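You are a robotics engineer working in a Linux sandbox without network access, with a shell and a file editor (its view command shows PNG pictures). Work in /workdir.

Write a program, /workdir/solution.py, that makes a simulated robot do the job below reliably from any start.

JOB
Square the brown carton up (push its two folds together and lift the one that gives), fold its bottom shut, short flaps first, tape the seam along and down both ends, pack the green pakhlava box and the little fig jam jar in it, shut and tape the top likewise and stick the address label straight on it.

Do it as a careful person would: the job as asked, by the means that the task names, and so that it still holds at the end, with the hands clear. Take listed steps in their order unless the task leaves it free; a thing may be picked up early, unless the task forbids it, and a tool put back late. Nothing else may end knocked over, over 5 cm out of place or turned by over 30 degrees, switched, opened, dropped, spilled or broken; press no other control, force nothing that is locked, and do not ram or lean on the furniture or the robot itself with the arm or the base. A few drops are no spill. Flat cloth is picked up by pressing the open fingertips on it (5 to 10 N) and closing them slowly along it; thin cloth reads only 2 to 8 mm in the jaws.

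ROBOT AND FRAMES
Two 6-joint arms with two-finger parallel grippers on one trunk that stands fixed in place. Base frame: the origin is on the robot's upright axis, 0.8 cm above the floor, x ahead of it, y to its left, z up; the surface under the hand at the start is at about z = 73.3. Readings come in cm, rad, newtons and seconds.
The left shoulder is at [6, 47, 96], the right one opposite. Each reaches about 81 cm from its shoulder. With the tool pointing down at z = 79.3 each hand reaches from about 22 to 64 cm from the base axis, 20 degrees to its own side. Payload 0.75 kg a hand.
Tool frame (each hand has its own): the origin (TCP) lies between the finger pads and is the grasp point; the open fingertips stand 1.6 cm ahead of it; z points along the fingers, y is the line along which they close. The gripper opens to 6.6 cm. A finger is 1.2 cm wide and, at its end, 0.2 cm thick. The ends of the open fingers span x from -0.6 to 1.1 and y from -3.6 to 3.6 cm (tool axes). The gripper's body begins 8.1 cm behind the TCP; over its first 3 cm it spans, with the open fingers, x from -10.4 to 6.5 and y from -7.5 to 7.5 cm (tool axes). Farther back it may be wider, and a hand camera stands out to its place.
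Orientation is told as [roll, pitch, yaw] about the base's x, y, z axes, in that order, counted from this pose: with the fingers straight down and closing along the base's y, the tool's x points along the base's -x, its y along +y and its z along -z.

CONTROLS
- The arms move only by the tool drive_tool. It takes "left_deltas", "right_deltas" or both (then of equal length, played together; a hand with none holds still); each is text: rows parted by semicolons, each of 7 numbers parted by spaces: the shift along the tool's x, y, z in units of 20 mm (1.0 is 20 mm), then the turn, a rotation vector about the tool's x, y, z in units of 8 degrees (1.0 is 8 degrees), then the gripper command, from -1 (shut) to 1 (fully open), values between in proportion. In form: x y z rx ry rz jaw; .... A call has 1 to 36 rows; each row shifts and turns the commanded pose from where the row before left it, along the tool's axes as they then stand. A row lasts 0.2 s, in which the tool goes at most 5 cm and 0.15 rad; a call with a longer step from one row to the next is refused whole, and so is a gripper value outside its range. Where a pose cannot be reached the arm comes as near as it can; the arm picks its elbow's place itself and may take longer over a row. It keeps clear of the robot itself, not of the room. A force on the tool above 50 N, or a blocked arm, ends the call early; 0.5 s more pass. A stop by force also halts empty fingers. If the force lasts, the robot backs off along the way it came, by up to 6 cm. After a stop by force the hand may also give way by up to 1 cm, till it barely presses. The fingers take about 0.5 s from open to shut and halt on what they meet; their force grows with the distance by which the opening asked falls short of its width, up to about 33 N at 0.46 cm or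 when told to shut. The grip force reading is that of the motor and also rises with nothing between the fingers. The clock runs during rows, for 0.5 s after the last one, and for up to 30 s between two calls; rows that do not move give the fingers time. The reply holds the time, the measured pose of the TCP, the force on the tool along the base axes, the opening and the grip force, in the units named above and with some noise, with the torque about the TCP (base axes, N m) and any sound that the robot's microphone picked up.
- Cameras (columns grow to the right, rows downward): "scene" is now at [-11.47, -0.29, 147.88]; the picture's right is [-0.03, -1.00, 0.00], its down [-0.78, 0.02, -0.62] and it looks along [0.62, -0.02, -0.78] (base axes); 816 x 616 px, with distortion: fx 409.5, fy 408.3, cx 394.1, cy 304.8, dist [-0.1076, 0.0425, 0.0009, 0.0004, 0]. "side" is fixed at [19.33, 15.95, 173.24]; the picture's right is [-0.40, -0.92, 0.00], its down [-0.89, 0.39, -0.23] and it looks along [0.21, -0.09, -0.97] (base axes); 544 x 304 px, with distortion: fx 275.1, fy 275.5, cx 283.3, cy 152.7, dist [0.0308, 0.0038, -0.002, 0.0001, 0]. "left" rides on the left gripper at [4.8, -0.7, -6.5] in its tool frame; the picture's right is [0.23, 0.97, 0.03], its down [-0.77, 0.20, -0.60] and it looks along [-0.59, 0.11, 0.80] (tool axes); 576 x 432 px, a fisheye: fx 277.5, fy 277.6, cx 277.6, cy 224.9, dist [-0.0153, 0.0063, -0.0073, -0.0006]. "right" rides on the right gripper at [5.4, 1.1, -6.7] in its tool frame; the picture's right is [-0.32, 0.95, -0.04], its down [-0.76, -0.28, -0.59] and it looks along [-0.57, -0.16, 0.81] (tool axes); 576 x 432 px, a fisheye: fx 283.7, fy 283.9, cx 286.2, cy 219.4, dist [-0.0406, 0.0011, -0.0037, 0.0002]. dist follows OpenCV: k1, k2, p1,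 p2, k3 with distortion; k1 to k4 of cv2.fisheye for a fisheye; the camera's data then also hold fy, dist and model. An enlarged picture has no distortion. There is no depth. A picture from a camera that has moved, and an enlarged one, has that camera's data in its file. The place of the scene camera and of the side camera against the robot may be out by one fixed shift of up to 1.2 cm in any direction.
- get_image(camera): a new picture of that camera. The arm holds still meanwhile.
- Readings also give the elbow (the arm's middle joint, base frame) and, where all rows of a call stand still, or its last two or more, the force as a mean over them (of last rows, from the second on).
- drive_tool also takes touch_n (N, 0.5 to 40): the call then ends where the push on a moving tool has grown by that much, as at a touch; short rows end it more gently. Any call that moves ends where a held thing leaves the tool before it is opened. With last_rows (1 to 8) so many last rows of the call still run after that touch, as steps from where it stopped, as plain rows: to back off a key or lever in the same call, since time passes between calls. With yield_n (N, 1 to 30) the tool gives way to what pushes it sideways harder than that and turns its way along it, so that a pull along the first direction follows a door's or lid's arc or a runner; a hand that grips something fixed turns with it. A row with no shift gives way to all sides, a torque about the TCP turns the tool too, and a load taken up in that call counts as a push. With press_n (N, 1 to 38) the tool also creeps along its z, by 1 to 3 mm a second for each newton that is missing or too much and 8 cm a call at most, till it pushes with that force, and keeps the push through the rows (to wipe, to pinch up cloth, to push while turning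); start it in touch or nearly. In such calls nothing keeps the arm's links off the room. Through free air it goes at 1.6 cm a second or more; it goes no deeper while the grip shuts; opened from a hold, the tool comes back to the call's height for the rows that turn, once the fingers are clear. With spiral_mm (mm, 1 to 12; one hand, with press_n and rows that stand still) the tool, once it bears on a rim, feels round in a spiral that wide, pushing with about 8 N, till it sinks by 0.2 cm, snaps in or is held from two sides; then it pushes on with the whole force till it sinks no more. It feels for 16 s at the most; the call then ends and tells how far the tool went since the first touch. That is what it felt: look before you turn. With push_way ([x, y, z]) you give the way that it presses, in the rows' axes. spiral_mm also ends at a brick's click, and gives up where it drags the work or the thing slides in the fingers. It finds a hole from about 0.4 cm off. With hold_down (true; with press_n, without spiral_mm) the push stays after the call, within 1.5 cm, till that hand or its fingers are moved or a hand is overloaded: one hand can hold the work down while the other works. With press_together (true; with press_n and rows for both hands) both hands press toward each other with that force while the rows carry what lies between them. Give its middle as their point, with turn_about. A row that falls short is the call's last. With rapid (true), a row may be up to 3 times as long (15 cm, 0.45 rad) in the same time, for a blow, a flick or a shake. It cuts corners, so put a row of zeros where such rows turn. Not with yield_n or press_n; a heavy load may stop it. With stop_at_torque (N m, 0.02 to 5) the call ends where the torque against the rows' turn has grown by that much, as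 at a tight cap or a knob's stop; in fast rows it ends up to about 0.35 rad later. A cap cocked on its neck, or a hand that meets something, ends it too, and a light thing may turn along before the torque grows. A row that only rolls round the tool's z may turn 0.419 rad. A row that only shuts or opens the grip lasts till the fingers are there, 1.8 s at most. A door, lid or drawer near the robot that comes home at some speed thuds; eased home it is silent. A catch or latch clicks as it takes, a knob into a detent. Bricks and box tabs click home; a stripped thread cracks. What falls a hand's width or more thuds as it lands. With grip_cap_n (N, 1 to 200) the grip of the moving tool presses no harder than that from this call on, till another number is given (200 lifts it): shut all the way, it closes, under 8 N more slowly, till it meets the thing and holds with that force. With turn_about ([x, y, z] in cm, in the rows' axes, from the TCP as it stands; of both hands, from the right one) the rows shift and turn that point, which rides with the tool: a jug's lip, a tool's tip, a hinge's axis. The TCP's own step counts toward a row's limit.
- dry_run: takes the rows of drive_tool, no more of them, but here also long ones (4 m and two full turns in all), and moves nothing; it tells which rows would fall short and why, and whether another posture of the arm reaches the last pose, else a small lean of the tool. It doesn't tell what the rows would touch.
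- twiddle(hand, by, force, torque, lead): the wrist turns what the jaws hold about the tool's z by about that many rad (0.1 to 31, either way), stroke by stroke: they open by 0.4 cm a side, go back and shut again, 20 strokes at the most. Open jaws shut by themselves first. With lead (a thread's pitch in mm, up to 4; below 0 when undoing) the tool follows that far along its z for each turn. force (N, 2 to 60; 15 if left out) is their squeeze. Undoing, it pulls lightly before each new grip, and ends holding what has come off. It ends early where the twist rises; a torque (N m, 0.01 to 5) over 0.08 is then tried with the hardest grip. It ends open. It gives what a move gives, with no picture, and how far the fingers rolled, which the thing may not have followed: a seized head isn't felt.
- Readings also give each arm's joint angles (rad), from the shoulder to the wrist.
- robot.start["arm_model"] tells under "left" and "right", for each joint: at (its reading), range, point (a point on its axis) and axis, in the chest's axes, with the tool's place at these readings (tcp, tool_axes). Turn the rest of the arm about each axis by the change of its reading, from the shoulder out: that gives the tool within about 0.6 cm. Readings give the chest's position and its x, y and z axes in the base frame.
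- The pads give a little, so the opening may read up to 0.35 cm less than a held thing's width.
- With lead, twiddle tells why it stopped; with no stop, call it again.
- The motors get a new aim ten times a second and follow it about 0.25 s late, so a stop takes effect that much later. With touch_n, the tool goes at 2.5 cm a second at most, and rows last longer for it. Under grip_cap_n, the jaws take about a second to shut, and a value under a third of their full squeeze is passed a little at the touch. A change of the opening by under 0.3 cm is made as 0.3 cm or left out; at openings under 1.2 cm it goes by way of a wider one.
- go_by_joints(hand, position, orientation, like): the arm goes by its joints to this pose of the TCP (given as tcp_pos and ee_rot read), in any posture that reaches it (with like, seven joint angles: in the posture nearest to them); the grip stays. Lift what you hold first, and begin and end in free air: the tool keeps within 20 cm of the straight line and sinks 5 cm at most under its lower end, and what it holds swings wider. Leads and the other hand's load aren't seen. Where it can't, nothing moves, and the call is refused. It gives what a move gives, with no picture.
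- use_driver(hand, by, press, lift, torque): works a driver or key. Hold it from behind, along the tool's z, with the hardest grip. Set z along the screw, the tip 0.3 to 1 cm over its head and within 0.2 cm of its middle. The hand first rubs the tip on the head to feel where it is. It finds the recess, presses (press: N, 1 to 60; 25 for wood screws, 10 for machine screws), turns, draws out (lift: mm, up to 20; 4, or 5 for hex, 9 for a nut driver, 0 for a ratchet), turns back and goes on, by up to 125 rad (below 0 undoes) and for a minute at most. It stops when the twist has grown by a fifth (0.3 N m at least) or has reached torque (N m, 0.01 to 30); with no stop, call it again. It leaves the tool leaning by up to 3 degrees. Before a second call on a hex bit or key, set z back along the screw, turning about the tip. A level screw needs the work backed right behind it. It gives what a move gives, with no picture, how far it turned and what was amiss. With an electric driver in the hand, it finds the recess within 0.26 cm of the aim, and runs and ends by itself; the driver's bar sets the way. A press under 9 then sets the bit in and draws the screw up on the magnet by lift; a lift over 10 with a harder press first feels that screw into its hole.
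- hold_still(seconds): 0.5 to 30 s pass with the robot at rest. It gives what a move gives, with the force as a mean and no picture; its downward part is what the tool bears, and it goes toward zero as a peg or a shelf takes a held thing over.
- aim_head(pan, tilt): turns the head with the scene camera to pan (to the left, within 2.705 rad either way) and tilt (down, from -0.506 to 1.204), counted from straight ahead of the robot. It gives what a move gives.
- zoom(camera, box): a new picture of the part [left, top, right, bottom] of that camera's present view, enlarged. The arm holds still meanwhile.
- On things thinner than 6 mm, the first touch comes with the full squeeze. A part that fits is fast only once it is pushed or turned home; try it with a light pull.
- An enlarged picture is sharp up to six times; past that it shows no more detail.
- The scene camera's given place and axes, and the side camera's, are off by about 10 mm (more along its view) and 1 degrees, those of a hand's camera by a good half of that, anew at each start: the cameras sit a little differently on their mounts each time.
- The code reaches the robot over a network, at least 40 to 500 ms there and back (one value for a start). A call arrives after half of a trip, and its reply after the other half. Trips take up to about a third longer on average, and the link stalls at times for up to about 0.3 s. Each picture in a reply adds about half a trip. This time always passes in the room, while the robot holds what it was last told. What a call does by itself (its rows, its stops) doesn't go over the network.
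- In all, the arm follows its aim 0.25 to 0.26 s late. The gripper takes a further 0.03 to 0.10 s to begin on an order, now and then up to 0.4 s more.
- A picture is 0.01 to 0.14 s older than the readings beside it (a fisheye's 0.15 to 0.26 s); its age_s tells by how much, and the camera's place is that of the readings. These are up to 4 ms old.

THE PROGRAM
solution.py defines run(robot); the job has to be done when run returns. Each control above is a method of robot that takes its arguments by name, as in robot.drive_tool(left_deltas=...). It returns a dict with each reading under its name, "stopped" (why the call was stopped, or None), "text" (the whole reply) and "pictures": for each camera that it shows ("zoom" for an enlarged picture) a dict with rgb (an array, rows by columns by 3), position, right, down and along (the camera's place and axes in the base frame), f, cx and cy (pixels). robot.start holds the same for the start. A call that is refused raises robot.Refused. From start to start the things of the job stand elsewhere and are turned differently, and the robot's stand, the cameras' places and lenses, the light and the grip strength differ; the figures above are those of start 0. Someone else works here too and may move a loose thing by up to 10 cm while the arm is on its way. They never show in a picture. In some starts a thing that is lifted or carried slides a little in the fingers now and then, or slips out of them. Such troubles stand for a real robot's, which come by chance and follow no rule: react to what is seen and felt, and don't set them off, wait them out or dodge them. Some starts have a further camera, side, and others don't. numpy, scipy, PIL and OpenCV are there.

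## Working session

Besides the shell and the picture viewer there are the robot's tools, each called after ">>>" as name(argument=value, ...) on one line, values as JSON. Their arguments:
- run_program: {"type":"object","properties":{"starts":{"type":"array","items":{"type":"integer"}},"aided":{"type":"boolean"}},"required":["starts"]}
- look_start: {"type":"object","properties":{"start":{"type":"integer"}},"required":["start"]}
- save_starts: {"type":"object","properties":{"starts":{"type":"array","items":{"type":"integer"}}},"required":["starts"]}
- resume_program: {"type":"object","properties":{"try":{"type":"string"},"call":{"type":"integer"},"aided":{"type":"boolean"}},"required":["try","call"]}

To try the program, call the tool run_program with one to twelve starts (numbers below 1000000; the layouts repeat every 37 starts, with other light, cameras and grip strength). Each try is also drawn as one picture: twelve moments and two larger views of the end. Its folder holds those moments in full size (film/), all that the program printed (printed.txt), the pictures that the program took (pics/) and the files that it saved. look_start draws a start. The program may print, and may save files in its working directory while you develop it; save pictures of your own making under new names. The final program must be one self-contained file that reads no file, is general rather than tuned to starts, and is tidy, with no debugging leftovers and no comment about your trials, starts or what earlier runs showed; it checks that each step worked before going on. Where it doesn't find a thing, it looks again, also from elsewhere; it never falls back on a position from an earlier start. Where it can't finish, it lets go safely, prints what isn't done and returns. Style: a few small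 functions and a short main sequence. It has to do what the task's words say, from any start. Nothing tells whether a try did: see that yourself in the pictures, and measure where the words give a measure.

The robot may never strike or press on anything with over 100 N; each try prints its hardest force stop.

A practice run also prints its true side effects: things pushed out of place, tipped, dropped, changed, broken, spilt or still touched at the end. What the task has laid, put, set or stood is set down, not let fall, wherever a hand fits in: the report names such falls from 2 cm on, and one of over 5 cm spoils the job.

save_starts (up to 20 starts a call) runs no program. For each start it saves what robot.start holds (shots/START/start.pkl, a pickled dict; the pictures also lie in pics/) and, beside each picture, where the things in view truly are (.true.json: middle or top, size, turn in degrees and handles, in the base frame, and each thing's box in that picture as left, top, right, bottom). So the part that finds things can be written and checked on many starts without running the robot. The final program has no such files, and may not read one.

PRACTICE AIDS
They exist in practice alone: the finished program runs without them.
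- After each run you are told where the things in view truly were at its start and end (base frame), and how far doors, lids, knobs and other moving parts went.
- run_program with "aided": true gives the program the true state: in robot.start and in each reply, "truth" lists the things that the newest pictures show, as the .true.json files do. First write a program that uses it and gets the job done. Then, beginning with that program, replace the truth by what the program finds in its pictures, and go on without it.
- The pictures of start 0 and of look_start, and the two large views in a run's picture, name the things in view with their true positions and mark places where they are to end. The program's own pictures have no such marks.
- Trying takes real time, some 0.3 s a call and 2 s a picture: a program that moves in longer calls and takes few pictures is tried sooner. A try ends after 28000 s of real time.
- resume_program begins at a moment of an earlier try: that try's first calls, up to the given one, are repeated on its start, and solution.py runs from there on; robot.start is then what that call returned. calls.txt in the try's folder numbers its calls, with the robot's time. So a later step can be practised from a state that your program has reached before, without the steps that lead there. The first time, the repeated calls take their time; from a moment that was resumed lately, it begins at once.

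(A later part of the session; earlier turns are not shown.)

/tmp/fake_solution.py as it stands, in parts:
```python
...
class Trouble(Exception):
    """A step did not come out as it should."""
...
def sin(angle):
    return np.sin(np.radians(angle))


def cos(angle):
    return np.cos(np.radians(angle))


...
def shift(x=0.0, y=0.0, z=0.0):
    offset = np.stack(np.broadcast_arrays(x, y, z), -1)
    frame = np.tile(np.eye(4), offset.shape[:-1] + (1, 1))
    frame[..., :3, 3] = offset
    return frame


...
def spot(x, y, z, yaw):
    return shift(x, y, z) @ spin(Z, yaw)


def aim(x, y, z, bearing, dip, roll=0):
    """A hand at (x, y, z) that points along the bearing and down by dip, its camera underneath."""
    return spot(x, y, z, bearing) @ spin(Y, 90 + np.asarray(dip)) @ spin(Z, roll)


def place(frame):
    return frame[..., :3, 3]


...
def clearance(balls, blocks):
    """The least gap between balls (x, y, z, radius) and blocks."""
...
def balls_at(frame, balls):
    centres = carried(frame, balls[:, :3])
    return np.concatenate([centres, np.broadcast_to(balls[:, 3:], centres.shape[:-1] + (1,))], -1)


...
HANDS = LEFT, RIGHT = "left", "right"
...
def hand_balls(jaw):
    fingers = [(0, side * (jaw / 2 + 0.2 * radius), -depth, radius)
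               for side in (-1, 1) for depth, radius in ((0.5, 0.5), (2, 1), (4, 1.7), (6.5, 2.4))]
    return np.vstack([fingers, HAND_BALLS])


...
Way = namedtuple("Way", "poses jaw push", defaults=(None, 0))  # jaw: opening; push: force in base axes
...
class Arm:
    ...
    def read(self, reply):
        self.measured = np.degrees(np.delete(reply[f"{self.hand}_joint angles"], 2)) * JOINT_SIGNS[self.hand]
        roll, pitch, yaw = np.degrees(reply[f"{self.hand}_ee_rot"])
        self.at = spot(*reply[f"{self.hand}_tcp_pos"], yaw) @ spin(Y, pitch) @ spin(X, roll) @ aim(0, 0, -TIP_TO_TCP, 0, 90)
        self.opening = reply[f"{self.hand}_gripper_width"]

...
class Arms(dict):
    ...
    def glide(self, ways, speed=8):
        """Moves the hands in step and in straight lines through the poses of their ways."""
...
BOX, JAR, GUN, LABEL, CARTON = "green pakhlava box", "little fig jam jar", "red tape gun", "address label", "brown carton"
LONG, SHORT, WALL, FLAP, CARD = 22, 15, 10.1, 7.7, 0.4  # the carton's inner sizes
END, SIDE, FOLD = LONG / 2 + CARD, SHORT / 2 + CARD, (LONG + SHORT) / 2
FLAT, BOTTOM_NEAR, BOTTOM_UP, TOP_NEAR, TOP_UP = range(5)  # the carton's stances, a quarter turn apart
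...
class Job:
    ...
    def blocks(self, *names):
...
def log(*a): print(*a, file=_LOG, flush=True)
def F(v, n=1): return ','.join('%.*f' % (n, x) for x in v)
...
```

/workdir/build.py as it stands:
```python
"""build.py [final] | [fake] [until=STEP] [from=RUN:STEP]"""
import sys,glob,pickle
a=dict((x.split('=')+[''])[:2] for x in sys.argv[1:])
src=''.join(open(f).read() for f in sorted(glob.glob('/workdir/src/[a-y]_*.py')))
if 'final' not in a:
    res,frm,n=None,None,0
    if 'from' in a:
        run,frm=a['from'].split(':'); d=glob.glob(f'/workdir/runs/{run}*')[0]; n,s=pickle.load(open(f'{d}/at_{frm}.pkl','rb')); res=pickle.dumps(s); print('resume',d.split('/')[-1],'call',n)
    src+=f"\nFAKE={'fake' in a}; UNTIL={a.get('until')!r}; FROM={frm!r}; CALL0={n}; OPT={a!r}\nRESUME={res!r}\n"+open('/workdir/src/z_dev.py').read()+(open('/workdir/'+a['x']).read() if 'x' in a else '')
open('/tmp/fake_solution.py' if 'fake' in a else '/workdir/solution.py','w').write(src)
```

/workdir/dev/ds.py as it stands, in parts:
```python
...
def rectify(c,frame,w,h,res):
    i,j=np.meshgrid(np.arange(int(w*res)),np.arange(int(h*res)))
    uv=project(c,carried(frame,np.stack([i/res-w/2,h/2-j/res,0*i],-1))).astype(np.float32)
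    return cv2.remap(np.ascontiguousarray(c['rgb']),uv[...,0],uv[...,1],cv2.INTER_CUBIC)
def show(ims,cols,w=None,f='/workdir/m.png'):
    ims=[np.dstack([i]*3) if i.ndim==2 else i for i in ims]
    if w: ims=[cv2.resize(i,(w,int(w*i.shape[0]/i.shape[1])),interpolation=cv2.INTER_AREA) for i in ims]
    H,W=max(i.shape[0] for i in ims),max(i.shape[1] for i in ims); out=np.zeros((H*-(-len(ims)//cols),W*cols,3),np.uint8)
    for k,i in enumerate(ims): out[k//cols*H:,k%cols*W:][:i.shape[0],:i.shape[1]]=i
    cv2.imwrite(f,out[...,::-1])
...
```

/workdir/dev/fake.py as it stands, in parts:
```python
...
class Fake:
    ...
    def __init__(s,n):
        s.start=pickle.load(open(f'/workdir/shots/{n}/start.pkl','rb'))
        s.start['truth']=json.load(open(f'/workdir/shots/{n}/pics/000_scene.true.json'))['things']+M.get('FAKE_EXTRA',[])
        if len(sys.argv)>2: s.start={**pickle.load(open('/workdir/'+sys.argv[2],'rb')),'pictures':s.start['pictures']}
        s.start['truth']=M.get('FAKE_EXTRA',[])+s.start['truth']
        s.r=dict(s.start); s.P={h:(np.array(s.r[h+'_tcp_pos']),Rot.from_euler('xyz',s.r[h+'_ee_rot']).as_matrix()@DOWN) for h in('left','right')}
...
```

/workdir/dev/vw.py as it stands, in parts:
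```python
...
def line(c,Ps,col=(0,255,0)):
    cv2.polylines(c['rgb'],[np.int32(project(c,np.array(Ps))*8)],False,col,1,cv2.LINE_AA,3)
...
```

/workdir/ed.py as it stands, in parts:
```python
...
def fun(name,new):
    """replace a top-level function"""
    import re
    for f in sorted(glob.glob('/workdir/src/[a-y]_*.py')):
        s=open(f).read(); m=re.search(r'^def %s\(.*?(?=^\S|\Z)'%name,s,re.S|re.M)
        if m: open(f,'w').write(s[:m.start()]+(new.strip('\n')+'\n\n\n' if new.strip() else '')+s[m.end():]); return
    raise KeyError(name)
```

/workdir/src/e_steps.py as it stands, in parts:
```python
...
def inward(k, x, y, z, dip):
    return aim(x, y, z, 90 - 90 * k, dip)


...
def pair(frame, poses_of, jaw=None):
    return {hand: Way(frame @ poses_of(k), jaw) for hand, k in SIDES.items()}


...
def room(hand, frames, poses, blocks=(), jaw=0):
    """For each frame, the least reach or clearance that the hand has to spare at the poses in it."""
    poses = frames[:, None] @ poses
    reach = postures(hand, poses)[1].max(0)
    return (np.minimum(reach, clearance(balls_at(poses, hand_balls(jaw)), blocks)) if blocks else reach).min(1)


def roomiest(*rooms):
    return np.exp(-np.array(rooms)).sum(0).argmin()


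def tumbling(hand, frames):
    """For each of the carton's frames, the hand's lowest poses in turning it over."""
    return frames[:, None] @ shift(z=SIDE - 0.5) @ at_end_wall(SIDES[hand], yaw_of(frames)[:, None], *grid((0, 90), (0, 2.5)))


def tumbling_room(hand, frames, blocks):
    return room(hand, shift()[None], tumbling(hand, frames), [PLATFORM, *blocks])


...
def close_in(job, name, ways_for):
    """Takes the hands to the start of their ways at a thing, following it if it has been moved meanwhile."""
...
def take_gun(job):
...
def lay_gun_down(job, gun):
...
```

```bash
cd /workdir && ls runs | tail -8; grep -h '^X' runs/055*/log.txt; cat fk.sh ed.py dev/ds.py mont.py; cat dev/fake2.py; grep -n 'settle' runs/054*/log.txt runs/055*/log.txt | head -20
```

```text
051_start3
052_start3
053_start3
054_start0
054_start3
054_start6
055_start3
055_start6
X 62 62 0.1 3 18 touch 0.70,0.90 got 0.02,0.05 th [2.0, 2.0] tilt 0 L -16.4,-0.8,2.0 R 13.1,-0.6,2.8
X 62 62 0.1 0 18 touch 0.63,0.37 got 0.06,0.10 th [2.1, 2.1] tilt 2 L -17.8,0.5,1.0 R 18.1,-0.6,2.2
X 62 62 0.4 0 18 touch 0.64,0.36 got 0.00,0.27 th [8.9, 8.9] tilt 0 L -17.5,0.7,1.3 R 17.9,-0.5,2.5
X 62 50 0.1 0 18 touch 0.66,0.52 got 0.01,0.09 th [9.2, 9.2] tilt 0 L -17.8,0.5,1.2 R 17.8,-0.7,2.5
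X 62 50 0.35 0 18 touch 0.64,0.52 got 0.03,0.22 th [2.0, 2.0] tilt 0 L -16.4,-1.0,1.7 R 13.4,-1.4,2.6
X 68 50 0.1 0 18 touch 0.53,0.55 got 0.02,0.06 th [9.5, 9.5] tilt 0 L -18.1,0.6,0.6 R 18.1,-0.5,2.5
X 56 50 0.1 0 18 touch 0.82,0.52 got 0.00,0.06 th [8.2, 8.2] tilt 0 L -18.2,0.0,1.0 R 17.8,-0.7,2.3
X 80 50 0.1 0 18 touch 0.27,0.52 got 0.02,0.07 th [8.9, 9.0] tilt 0 L -17.9,0.9,0.4 R 18.3,-0.4,2.5
X 68 62 0.4 0 18 touch 0.48,0.35 got 0.05,0.25 th [8.2, 8.2] tilt 0 L -18.1,0.6,0.6 R 18.1,-0.8,2.3
X 56 62 0.4 0 18 touch 0.78,0.37 got 0.01,0.18 th [8.3, 8.3] tilt 0 L -18.1,0.1,1.1 R 17.8,-0.7,2.4
X 62 56 0.25 3 18 touch 0.70,0.46 got -0.01,0.12 th [2.1, 2.1] tilt 3 L -18.2,0.3,0.8 R 18.1,-0.6,2.3
X 62 56 0.25 0 12 touch 0.65,0.45 got 0.01,0.07 th [2.0, 2.0] tilt 2 L -18.3,0.5,0.8 R 18.0,-0.6,2.2
X 62 56 0.25 0 22 touch 0.63,0.42 got 0.02,0.09 th [8.7, 8.7] tilt 0 L -18.4,0.5,0.8 R 17.8,-0.7,2.4
X 62 42 0.05 0 18 touch 0.63,0.58 got 0.03,0.08 th [2.0, 2.0] tilt 2 L -18.4,0.6,0.8 R 17.7,-0.6,2.4
X 66 56 0.25 1.2 18 touch 0.54,0.45 got 0.05,0.09 th [9.3, 9.4] tilt 0 L -18.3,0.2,0.6 R 18.0,-0.6,2.5
X 62 62 0.1 3 18 touch 0.70,0.73 got 0.06,0.07 th [8.0, 8.0] tilt 1 L -18.2,0.4,0.9 R 17.7,-0.6,2.4
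X 62 62 0.1 0 18 touch 0.62,0.70 got 0.08,0.06 th [6.9, 6.9] tilt 0 L -18.1,0.4,0.7 R 17.8,-0.7,2.2
X 62 62 0.4 0 18 touch 0.59,0.72 got 0.12,0.31 th [8.2, 8.2] tilt 1 L -18.1,0.6,0.8 R 17.7,-0.9,2.6
X 62 50 0.1 0 18 touch 0.60,0.97 got 0.07,0.06 th [8.8, 8.8] tilt 0 L -18.1,0.4,0.7 R 17.8,-0.6,2.9
X 62 50 0.35 0 18 touch 0.58,0.98 got 0.10,0.21 th [2.0, 2.0] tilt 0 L -14.7,-3.1,1.1 R 12.6,-2.4,3.2
X 68 50 0.1 0 18 touch 0.62,0.95 got 0.05,0.08 th [8.4, 8.4] tilt 0 L -17.9,0.6,0.7 R 17.6,-0.6,2.8
X 56 50 0.1 0 18 touch 0.70,0.98 got 0.12,0.06 th [8.5, 8.6] tilt 0 L -18.2,0.1,0.8 R 17.9,-0.5,2.9
X 80 50 0.1 0 18 touch 0.16,0.99 got 0.03,0.02 th [8.1, 8.1] tilt 0 L -17.7,1.0,0.4 R 17.6,-0.8,2.8
X 68 62 0.4 0 18 touch 0.56,0.71 got 0.07,0.27 th [8.2, 8.2] tilt 1 L -17.9,0.7,0.8 R 17.6,-0.7,2.5
X 56 62 0.4 0 18 touch 0.65,0.71 got 0.07,0.10 th [2.0, 2.0] tilt 2 L -18.2,0.1,0.8 R 18.0,-0.7,2.4
X 62 56 0.25 3 18 touch 0.69,0.86 got 0.05,0.05 th [7.8, 7.8] tilt 1 L -18.3,0.7,0.8 R 17.6,-0.7,2.6
X 62 56 0.25 0 12 touch 0.62,0.83 got 0.08,0.07 th [4.9, 4.9] tilt 1 L -18.1,0.4,0.7 R 17.8,-0.6,2.5
X 62 56 0.25 0 22 touch 0.61,0.86 got 0.06,0.05 th [8.4, 8.4] tilt 0 L -18.2,0.5,0.8 R 17.6,-0.7,2.8
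X 62 42 0.05 0 18 touch 0.60,1.16 got 0.09,0.03 th [8.8, 8.9] tilt 0 L -18.2,0.5,0.7 R 17.6,-0.8,3.0
X 66 56 0.25 1.2 18 touch 0.54,0.86 got 0.07,0.04 th [8.6, 8.6] tilt 0 L -18.2,0.9,0.7 R 17.4,-0.8,2.8
#!/bin/bash
cd /workdir; python3 build.py fake; export OMP_NUM_THREADS=1 OPENBLAS_NUM_THREADS=1
printf '%s\n' ${@:-$(seq 0 19)} | xargs -P2 -n1 python3 dev/fake2.py | sort -n | sed -E 's/,7[345]\.[0-9]\//\//g; s/cpu [0-9]+ //'
"""helper: from ed import sub; sub(file, old, new)"""
import glob
def sub(old,new,f=None):
    fs=[x for x in (glob.glob('/workdir/src/*.py') if f is None else [f]) if old in open(x).read()]
    assert len(fs)==1 and open(fs[0]).read().count(old)==1,(fs,old[:70])
    s=open(fs[0]).read(); open(fs[0],'w').write(s.replace(old,new))
def fun(name,new):
    """replace a top-level function"""
    import re
    for f in sorted(glob.glob('/workdir/src/[a-y]_*.py')):
        s=open(f).read(); m=re.search(r'^def %s\(.*?(?=^\S|\Z)'%name,s,re.S|re.M)
        if m: open(f,'w').write(s[:m.start()]+(new.strip('\n')+'\n\n\n' if new.strip() else '')+s[m.end():]); return
    raise KeyError(name)
"""dataset helpers"""
import glob,pickle,sys,os
exec(''.join(open(f).read() for f in sorted(glob.glob('/workdir/src/[a-y]_*.py'))))
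np.set_printoptions(precision=2,suppress=True,linewidth=200)
def rich(v):
    if isinstance(v, tuple) and len(v) == 3 and isinstance(v[0], str): return Block(*v[1:])
    if isinstance(v, dict): return {k: rich(x) for k, x in v.items()}
    if isinstance(v, list): return [rich(x) for x in v]
    return v
def recs(d):
    d=glob.glob('/workdir/runs/'+d)[0] if not d.startswith('/') else d
    out=[]; f=open(d+'/rec.pkl','rb')
    while True:
        try: r=pickle.load(f)
        except EOFError: return out
        r['file']='%s/v%03d.jpg'%(d,r['n']); r['state']=rich(r['state']); out.append(r)
def pic(r): return {**r['pic'],'rgb':cv2.imread(r['file'])[...,::-1].copy()}
def rectify(c,frame,w,h,res):
    i,j=np.meshgrid(np.arange(int(w*res)),np.arange(int(h*res)))
    uv=project(c,carried(frame,np.stack([i/res-w/2,h/2-j/res,0*i],-1))).astype(np.float32)
    return cv2.remap(np.ascontiguousarray(c['rgb']),uv[...,0],uv[...,1],cv2.INTER_CUBIC)
def show(ims,cols,w=None,f='/workdir/m.png'):
    ims=[np.dstack([i]*3) if i.ndim==2 else i for i in ims]
    if w: ims=[cv2.resize(i,(w,int(w*i.shape[0]/i.shape[1])),interpolation=cv2.INTER_AREA) for i in ims]
    H,W=max(i.shape[0] for i in ims),max(i.shape[1] for i in ims); out=np.zeros((H*-(-len(ims)//cols),W*cols,3),np.uint8)
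    for k,i in enumerate(ims): out[k//cols*H:,k%cols*W:][:i.shape[0],:i.shape[1]]=i
    cv2.imwrite(f,out[...,::-1])
def F(v, n=1): return ','.join('%.*f' % (n, x) for x in v)
def FF(T): return F(place(T)) + '/%.0f' % yaw_of(T)
import sys
from PIL import Image, ImageDraw
def mont(files,out='m.png',cols=2,w=800):
    ims=[Image.open(f).convert('RGB') for f in files]
    ims=[i.resize((w,int(i.height*w/i.width)),Image.LANCZOS) for i in ims]
    h=max(i.height for i in ims); rows=(len(ims)+cols-1)//cols
    W=Image.new('RGB',(cols*w,rows*h))
    for k,i in enumerate(ims):
        ImageDraw.Draw(i).text((3,3),files[k].split('/')[-1],fill=(255,255,0))
        W.paste(i,((k%cols)*w,(k//cols)*h))
    W.save(out)
if __name__=='__main__':
    mont(sys.argv[3:],cols=int(sys.argv[1]),w=int(sys.argv[2]))
"""python3 dev/fake2.py START...: kinematic stand-in for /tmp/fake_solution.py"""
import sys,os,pickle,json,runpy,time,numpy as np
from scipy.spatial.transform import Rotation as Rot
GUNS=json.load(open('/workdir/dev/guns.json'))
class Fake:
    class Refused(Exception): pass
    def __init__(s,n,M):
        s.M=M; s.start=pickle.load(open(f'/workdir/shots/{n}/start.pkl','rb')); T={}
        for c in('left','right','side','scene'): T.update({x['name']:x for x in json.load(open(f'/workdir/shots/{n}/pics/000_{c}.true.json'))['things']})
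        g=GUNS[str(n)]; T['red tape gun']=dict(name='red tape gun',centre=g[:2]+[77],yaw=g[2],tilt=0,size=[30.7,12.5,5.8])
        s.truth=list(T.values()); s.r={**s.start,'text':'rip snap'}; s.A={h:M['Arm'](h,s.start) for h in('left','right')}
    def put(s,h):
        M=s.M;a=s.A[h]
        s.r.update({h+'_tcp_pos':list(a.sent[:3,3]),h+'_ee_rot':list(Rot.from_matrix((a.sent@M['spin'](1,180))[:3,:3]).as_euler('xyz')),h+'_joint angles':list(np.insert(np.radians(a.joints)*M['JOINT_SIGNS'][h],2,0))})
    def drive_tool(s,left_deltas=None,right_deltas=None,grip_cap_n=None):
        M=s.M
        for h,d in(('left',left_deltas),('right',right_deltas)):
            if not d: continue
            b=s.arms[h]; a=s.A[h]; a.sent=b.pose@M['shift'](z=-1.6); a.joints=b.joints; s.put(h); rows=d.split(';')
            if max(np.linalg.norm(np.array(r.split(),float)[3:6])*8 for r in rows[-1:])>8.45: M['log']('CLIPPED ROW')
            s.r[h+'_gripper_width']=max(b.jaw,{8:5.5,20:5.4}.get(grip_cap_n,2.2 if h=='right' else 0))
        s.r['clock']+=.2*len(rows)+.8
        return dict(s.r)
    def hold_still(s,seconds): s.r['clock']+=seconds; return dict(s.r)
    def get_image(s,camera): return s.zoom(camera,0)
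    def zoom(s,camera,box): return {'pictures':{'zoom':s.start['pictures'][camera],**s.start['pictures']},'truth':s.truth}
    def __getattr__(s,n): return lambda **k:dict(s.r)
for n in sys.argv[1:]:
    d=f'/tmp/fake/{n}'; os.makedirs(d,exist_ok=True); os.chdir(d); M={}; exec(compile(open('/tmp/fake_solution.py').read(),'sol','exec'),M)
    f=Fake(n,M); J=M['Job']; init=J.__init__; worst={}
    def hook(job,robot):
        init(job,robot); f.arms=job.arms; play=job.arms.play
        def spy(tracks,**k):
            for h,t in tracks.items():
                q=np.array([x[0] for x in t]); B=job.arms[h].balls(q,t[-1][1])
                for nm,bl in [(x[:5],job.blocks(x)) for x in job.things]+[('body',[M['PLATFORM'],*M['BODY']]),('limit',job.limits)]:
                    c=M['clearance'](B,bl).min() if bl and bl[0].size is not None else 9
                    st=M['_N'][2]
                    if c<.3 and (nm,st) not in(('green','box'),('littl','jar'),('addre','label'),('red t','btape'),('red t','room'),('red t','ttape')): worst[st,h[0],nm]=min(round(c,1),worst.get((st,h[0],nm),9))
                m=np.minimum(q-M['LOWEST'],M['HIGHEST']-q).min(0)
                if m.min()<.5: worst[M['_N'][2],h[0],'q%d'%m.argmin()]=0
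            play(tracks,**k)
        job.arms.play=spy
    J.__init__=hook; t=time.time(); M['run'](f)
    print(n,'cpu %.0f'%(time.time()-t),' | '.join(l.strip()[:260] for l in open('log.txt') if l.startswith(('FAILED','DONE','  work','CLIP'))),' '.join('%s.%s.%s=%g'%(*k,v) for k,v in worst.items()))
runs/054_start0/log.txt:10:  . 12 settle:360 r e=-0.2,-0.0,-0.2 r0 F=-2,-1,0 w0.0
runs/054_start0/log.txt:11:  . 13 settle:363 r e=-0.1,-0.1,-0.3 r0 F=-1,1,-1 w0.0
runs/054_start0/log.txt:13:  . 17 settle:360 l e=-0.2,0.2,-0.5 r1 F=2,-1,3 w0.0
runs/054_start0/log.txt:14:  . 18 settle:363 l e=-0.2,0.0,-0.5 r1 F=-4,3,2 w0.0
runs/054_start3/log.txt:9:  . 9 settle:360 l e=-0.1,-0.0,-0.2 r0 F=1,0,3 w0.0
runs/054_start3/log.txt:10:  . 10 settle:363 l e=-0.2,-0.1,-0.3 r0 F=-1,5,-2 w0.0
runs/054_start3/log.txt:13:  . 17 settle:360 r e=-0.1,0.2,-0.2 r0 F=2,0,2 w0.0
runs/054_start3/log.txt:14:  . 18 settle:363 r e=-0.1,0.1,-0.2 r0 F=1,-0,0 w0.0
runs/054_start6/log.txt:9:  . 9 settle:360 l e=-0.1,0.0,-0.3 r1 F=0,-1,3 w0.0
runs/054_start6/log.txt:10:  . 10 settle:363 l e=0.0,-0.1,-0.2 r0 F=-4,6,-0 w0.0
runs/054_start6/log.txt:11:  . 11 settle:360 r e=-0.1,0.0,-0.2 r0 F=0,1,3 w0.0
runs/054_start6/log.txt:12:  . 12 settle:363 r e=0.1,0.1,0.1 r0 F=-2,-2,-0 w0.0
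runs/055_start3/log.txt:9:  . 9 settle:360 l e=-0.1,-0.0,-0.2 r0 F=1,0,3 w0.0
runs/055_start3/log.txt:10:  . 10 settle:363 l e=-0.1,-0.1,-0.1 r0 F=-0,2,0 w0.0
runs/055_start3/log.txt:11:  . 11 settle:360 r e=-0.0,0.0,-0.0 r0 F=1,1,3 w0.0
runs/055_start3/log.txt:12:  . 12 settle:363 r e=-0.1,-0.1,-0.3 r0 F=-0,-1,2 w0.0
runs/055_start6/log.txt:9:  . 9 settle:360 r e=-0.0,0.0,-0.2 r0 F=1,-1,2 w0.0
runs/055_start6/log.txt:10:  . 10 settle:363 r e=0.1,0.1,-0.1 r0 F=-2,-1,-1 w0.0
runs/055_start6/log.txt:12:  . 14 settle:360 l e=-0.0,0.1,-0.3 r0 F=2,-1,3 w0.0
runs/055_start6/log.txt:13:  . 15 settle:363 l e=-0.0,0.2,-0.3 r0 F=-2,3,2 w0.0
```

View /workdir/start0/pics/000_scene.png

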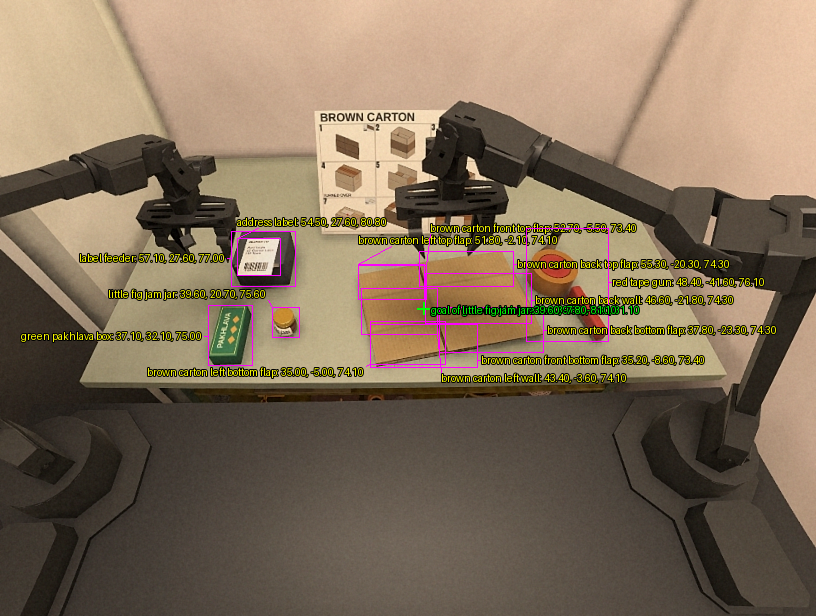

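```bash
cd /workdir && cat > /tmp/t.py <<'E'
exec(open('/workdir/dev/ds.py').read())
import json
G=json.load(open('dev/guns.json')); ims=[]
for n in range(20):
    s=pickle.load(open(f'shots/{n}/start.pkl','rb')); T={x['name']:x for x in json.load(open(f'shots/{n}/pics/000_scene.true.json'))['things']}
    im=rectify(s['pictures']['scene'],spot(52,-15,74,-90),150,70,2.6)
    for y in range(-80,61,20): cv2.putText(im,str(y),(int((75-(y+15))*2.6)-8,178),0,.35,(255,255,0)); cv2.line(im,(int((75-(y+15))*2.6),160),(int((75-(y+15))*2.6),168),(255,255,0))
    cv2.putText(im,str(n),(2,12),0,.5,(0,0,255)); ims.append(im)
print(list(T)); show(ims,4)
E
python3 /tmp/t.py
```

```text
['brown carton', 'green pakhlava box', 'brown carton inside', 'little fig jam jar', 'address label', 'brown carton left bottom flap', 'brown carton front bottom flap', 'brown carton left wall', 'brown carton left top flap', 'brown carton back bottom flap', 'brown carton front top flap', 'brown carton back wall', 'label feeder', 'brown carton back top flap']
```

View /workdir/m.png

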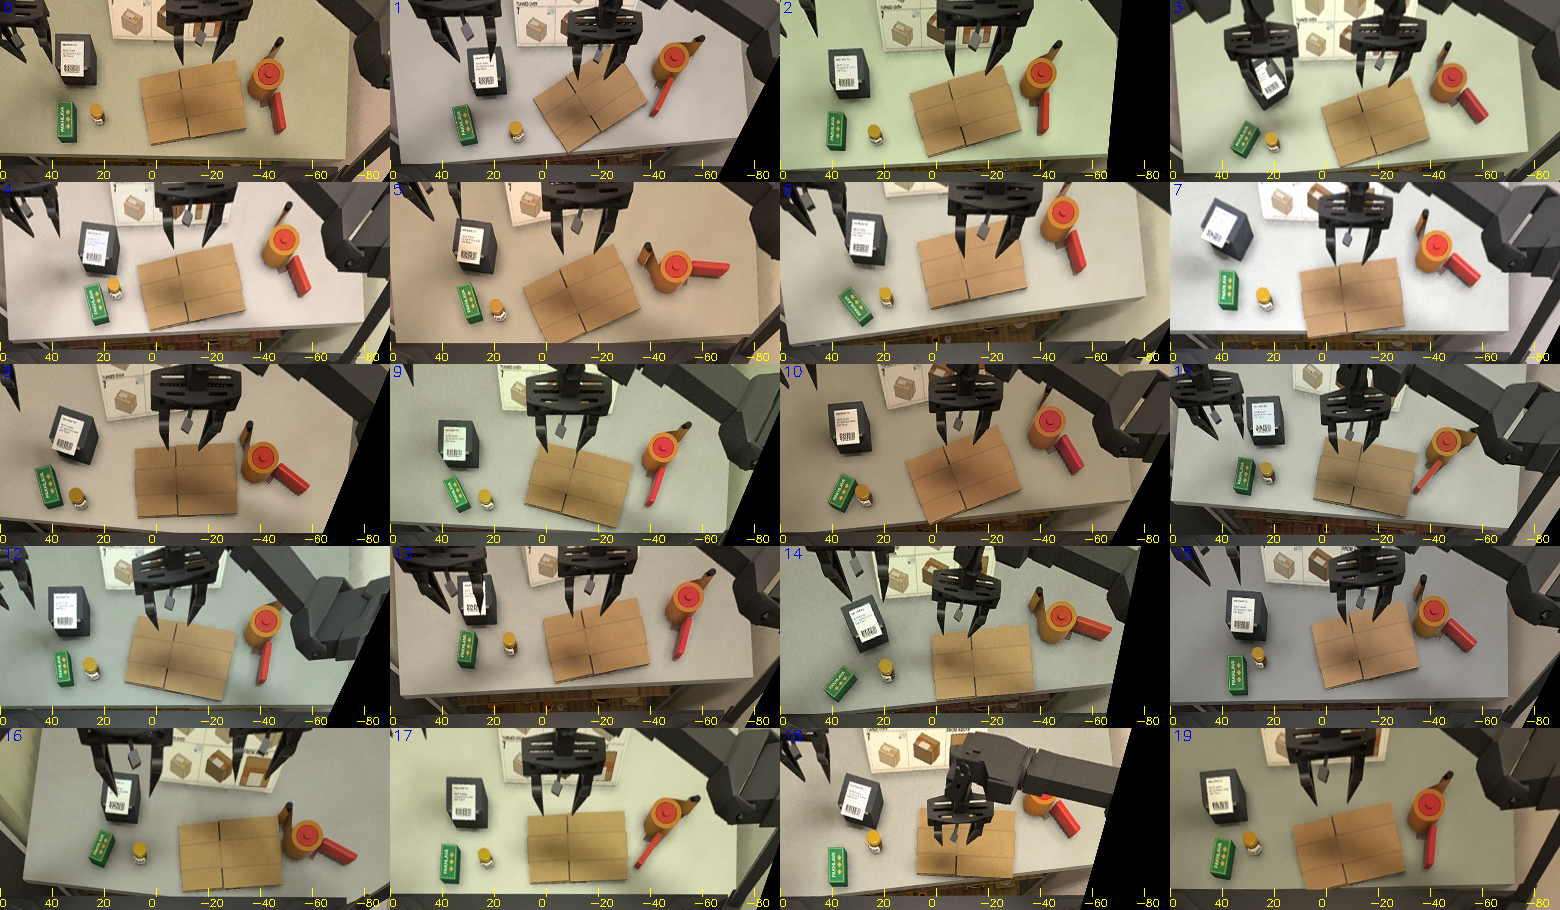

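```bash
cd /workdir && cat > /tmp/p.py <<'E'
import sys; sys.path.insert(0,'/workdir')
from ed import *
fun('at_fold','''
def at_fold(k, x, z, dip=None):
    """The leading corner of the fingertips at (x, z); the right hand has to lean to get under its fold."""
    return inward(k, x, 0, z, 60 + 10 * k if dip is None else dip) @ shift(0.5)
''')
fun('square_up','''
def square_up(job, hover=0.1):
    """Pushes the flat carton's folds together and lifts the one that gives."""
    def corner(hand):
        return place(inv(flat) @ arms[hand].at @ shift(-0.5))

    def open_to(angles, forces, speed):
        late = np.interp(angles, [20, 70], [0, 1])
        foot = drift * late ** 2 - FOLD
        diagonal = np.column_stack([LONG + SHORT * cos(angles), np.zeros(len(angles)), SHORT * sin(angles)])
        push = diagonal @ flat[:3, :3].T * (forces / norm(diagonal, axis=1))[:, None]
        arms.glide({LEFT: Way(flat @ at_fold(1, foot, floor[LEFT] - 0.2 + 0.6 * late, 70 - 6 * late), 3 * late, 0.8 * push),
                    RIGHT: Way(flat @ at_fold(-1, foot + diagonal[:, X], floor[RIGHT] + hover + diagonal[:, Z], 50 - 10 * late),
                               3 * late, -push)}, speed)
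        return norm(corner(RIGHT) - corner(LEFT))

    arms = job.arms
    arms.glide(close_in(job, CARTON, lambda flat: pair(flat, lambda k: at_fold(k, -k * (FOLD + 1.5), [8, 2, -0.4]), 0)), speed=6)
    flat = job.carton
    floor = {hand: corner(hand)[Z] for hand in HANDS}
    arms.glide({LEFT: Way(flat @ at_fold(1, -FOLD - np.array([1.5, 0, 0]), floor[LEFT] + np.array([0.15, 0.15, -0.2]))),
                RIGHT: Way(flat @ at_fold(-1, FOLD + np.array([1.5, 0.8, 0.8, -0.5]), floor[RIGHT] + hover))}, speed=4)
    drifts = np.arange(0, 13)
    tubes = flat @ shift(drifts - SHORT / 2)
    drift = drifts[roomiest(*(tumbling_room(hand, tubes, job.blocks(*job.things)) for hand in HANDS),
                            room(LEFT, tubes, aim(-7, 0, 2 * SIDE + 4, 0, 48)), 7 - drifts / 4)]
    length = open_to([0, 0], [3, 3], 3)
    squeezed = open_to([0, 0, 0, 6], [10, 18, 18, 18], 3)
    opened = open_to([12, 20, 30, 40], [16, 8, 4, 3], 4)
    log("chords", F([length, squeezed, opened], 2), "floor", F(floor.values(), 2), "drift", drift)
    if not 1.2 < length - opened < 3.2:
        raise Trouble("the carton did not open")
    open_to([50, 60, 70, 80, 92], [2, 1, 1, 1, 1], 6)
    job.carton, job.stance = flat @ shift(drift - SHORT / 2 + CARD), BOTTOM_NEAR
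''')
fun('make_room','''
def make_room(job):
    """Lays the tape gun aside if it is in the right hand's way."""
    def spare(aside):
        return clearance(balls, [part._replace(frame=shift(y=-aside) @ part.frame) for part in job.blocks(GUN)]).min()

    poses = [*job.carton @ at_fold(-1, [FOLD + 1.5, FOLD - 2], 0.3), *tumbling(RIGHT, job.work_spot[None])[0]]
    balls = balls_at(np.array(poses), hand_balls(0))
    if spare(0) < 1:
        aside = next((aside for aside in range(2, 15) if spare(aside) > 1.8), 15)
        gun = take_gun(job)
        lay_gun_down(job, gun._replace(frame=shift(y=-aside) @ gun.frame))
''')
E
python3 /tmp/p.py && ./fk.sh
```

```text
0 work 40.0,-10.0/-56 pack 34.4,-1.7/-56 | DONE 285 t=604 room.r.q5=0 jar.l.q3=0
1 work 40.0,-18.0/-59 pack 32.8,-6.0/-59 | DONE 278 t=570 square.r.q1=0 t1.l.littl=0 t1.r.q1=0 t1.r.q4=0
2 work 40.0,-10.0/-56 pack 34.4,-1.7/-56 | DONE 286 t=606 room.r.q5=0 ttape.r.q5=0
3 work 40.0,-12.0/-56 pack 34.4,-3.7/-56 | DONE 283 t=600 
4 work 41.5,-12.0/-59 pack 35.3,-1.7/-59 | DONE 285 t=604 box.l.littl=-0.1 jar.l.addre=-0.1
5 work 40.0,-12.0/-56 pack 34.4,-3.7/-56 | DONE 279 t=583 jar.l.q3=0
6 work 43.0,-12.0/-59 pack 36.8,-1.7/-59 | DONE 275 t=582 t1.r.q1=0
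7 work 38.5,-12.0/-59 pack 33.3,-3.4/-59 | DONE 281 t=590 btape.r.q3=0
8 work 40.0,-8.0/-53 pack 35.2,-1.6/-53 | DONE 282 t=591 
9 work 38.5,-12.0/-59 pack 33.3,-3.4/-59 | DONE 280 t=573 lock.r.body=-0.6 btape.r.q3=0
10 work 40.0,-12.0/-56 pack 34.4,-3.7/-56 | DONE 283 t=599 box.l.littl=-0.3
11 work 40.0,-12.0/-59 pack 33.8,-1.7/-59 | DONE 279 t=561 square.l.q1=0 bshort.r.q4=0 btape.r.q3=0 box.l.littl=-0.2 label.l.q3=0
12 work 40.0,-10.0/-56 pack 35.5,-3.4/-56 | DONE 280 t=568 jar.l.q3=0
13 work 43.0,-12.0/-56 pack 36.3,-2.1/-56 | DONE 286 t=608 survey.l.q1=0 room.r.q5=0 square.l.q1=0 t1.r.q4=0 btape.r.q5=0 ttape.r.q5=0
14 work 40.0,-14.0/-59 pack 33.8,-3.7/-59 | DONE 279 t=590 bnear.l.q5=0
15 work 41.5,-12.0/-59 pack 35.3,-1.7/-59 | DONE 282 t=594 jar.l.q3=0
16 work 37.0,-12.0/-53 pack 32.2,-5.6/-53 | DONE 281 t=586 survey.r.body=0.1 lock.r.body=-1.3
17 work 38.5,-12.0/-59 pack 33.3,-3.4/-59 | DONE 278 t=563 label.l.body=-0.1
18 work 40.0,-12.0/-59 pack 34.8,-3.4/-59 | DONE 285 t=599 bshort.r.q4=0
19 work 38.5,-10.0/-56 pack 34.0,-3.4/-56 | DONE 280 t=569 room.r.q5=0 bshort.r.q4=0 btape.r.q5=0 btape.r.q3=0 ttape.r.q5=0 label.l.body=-0.5
```

```bash
cd /workdir && python3 build.py
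```

```text
(no output)
```

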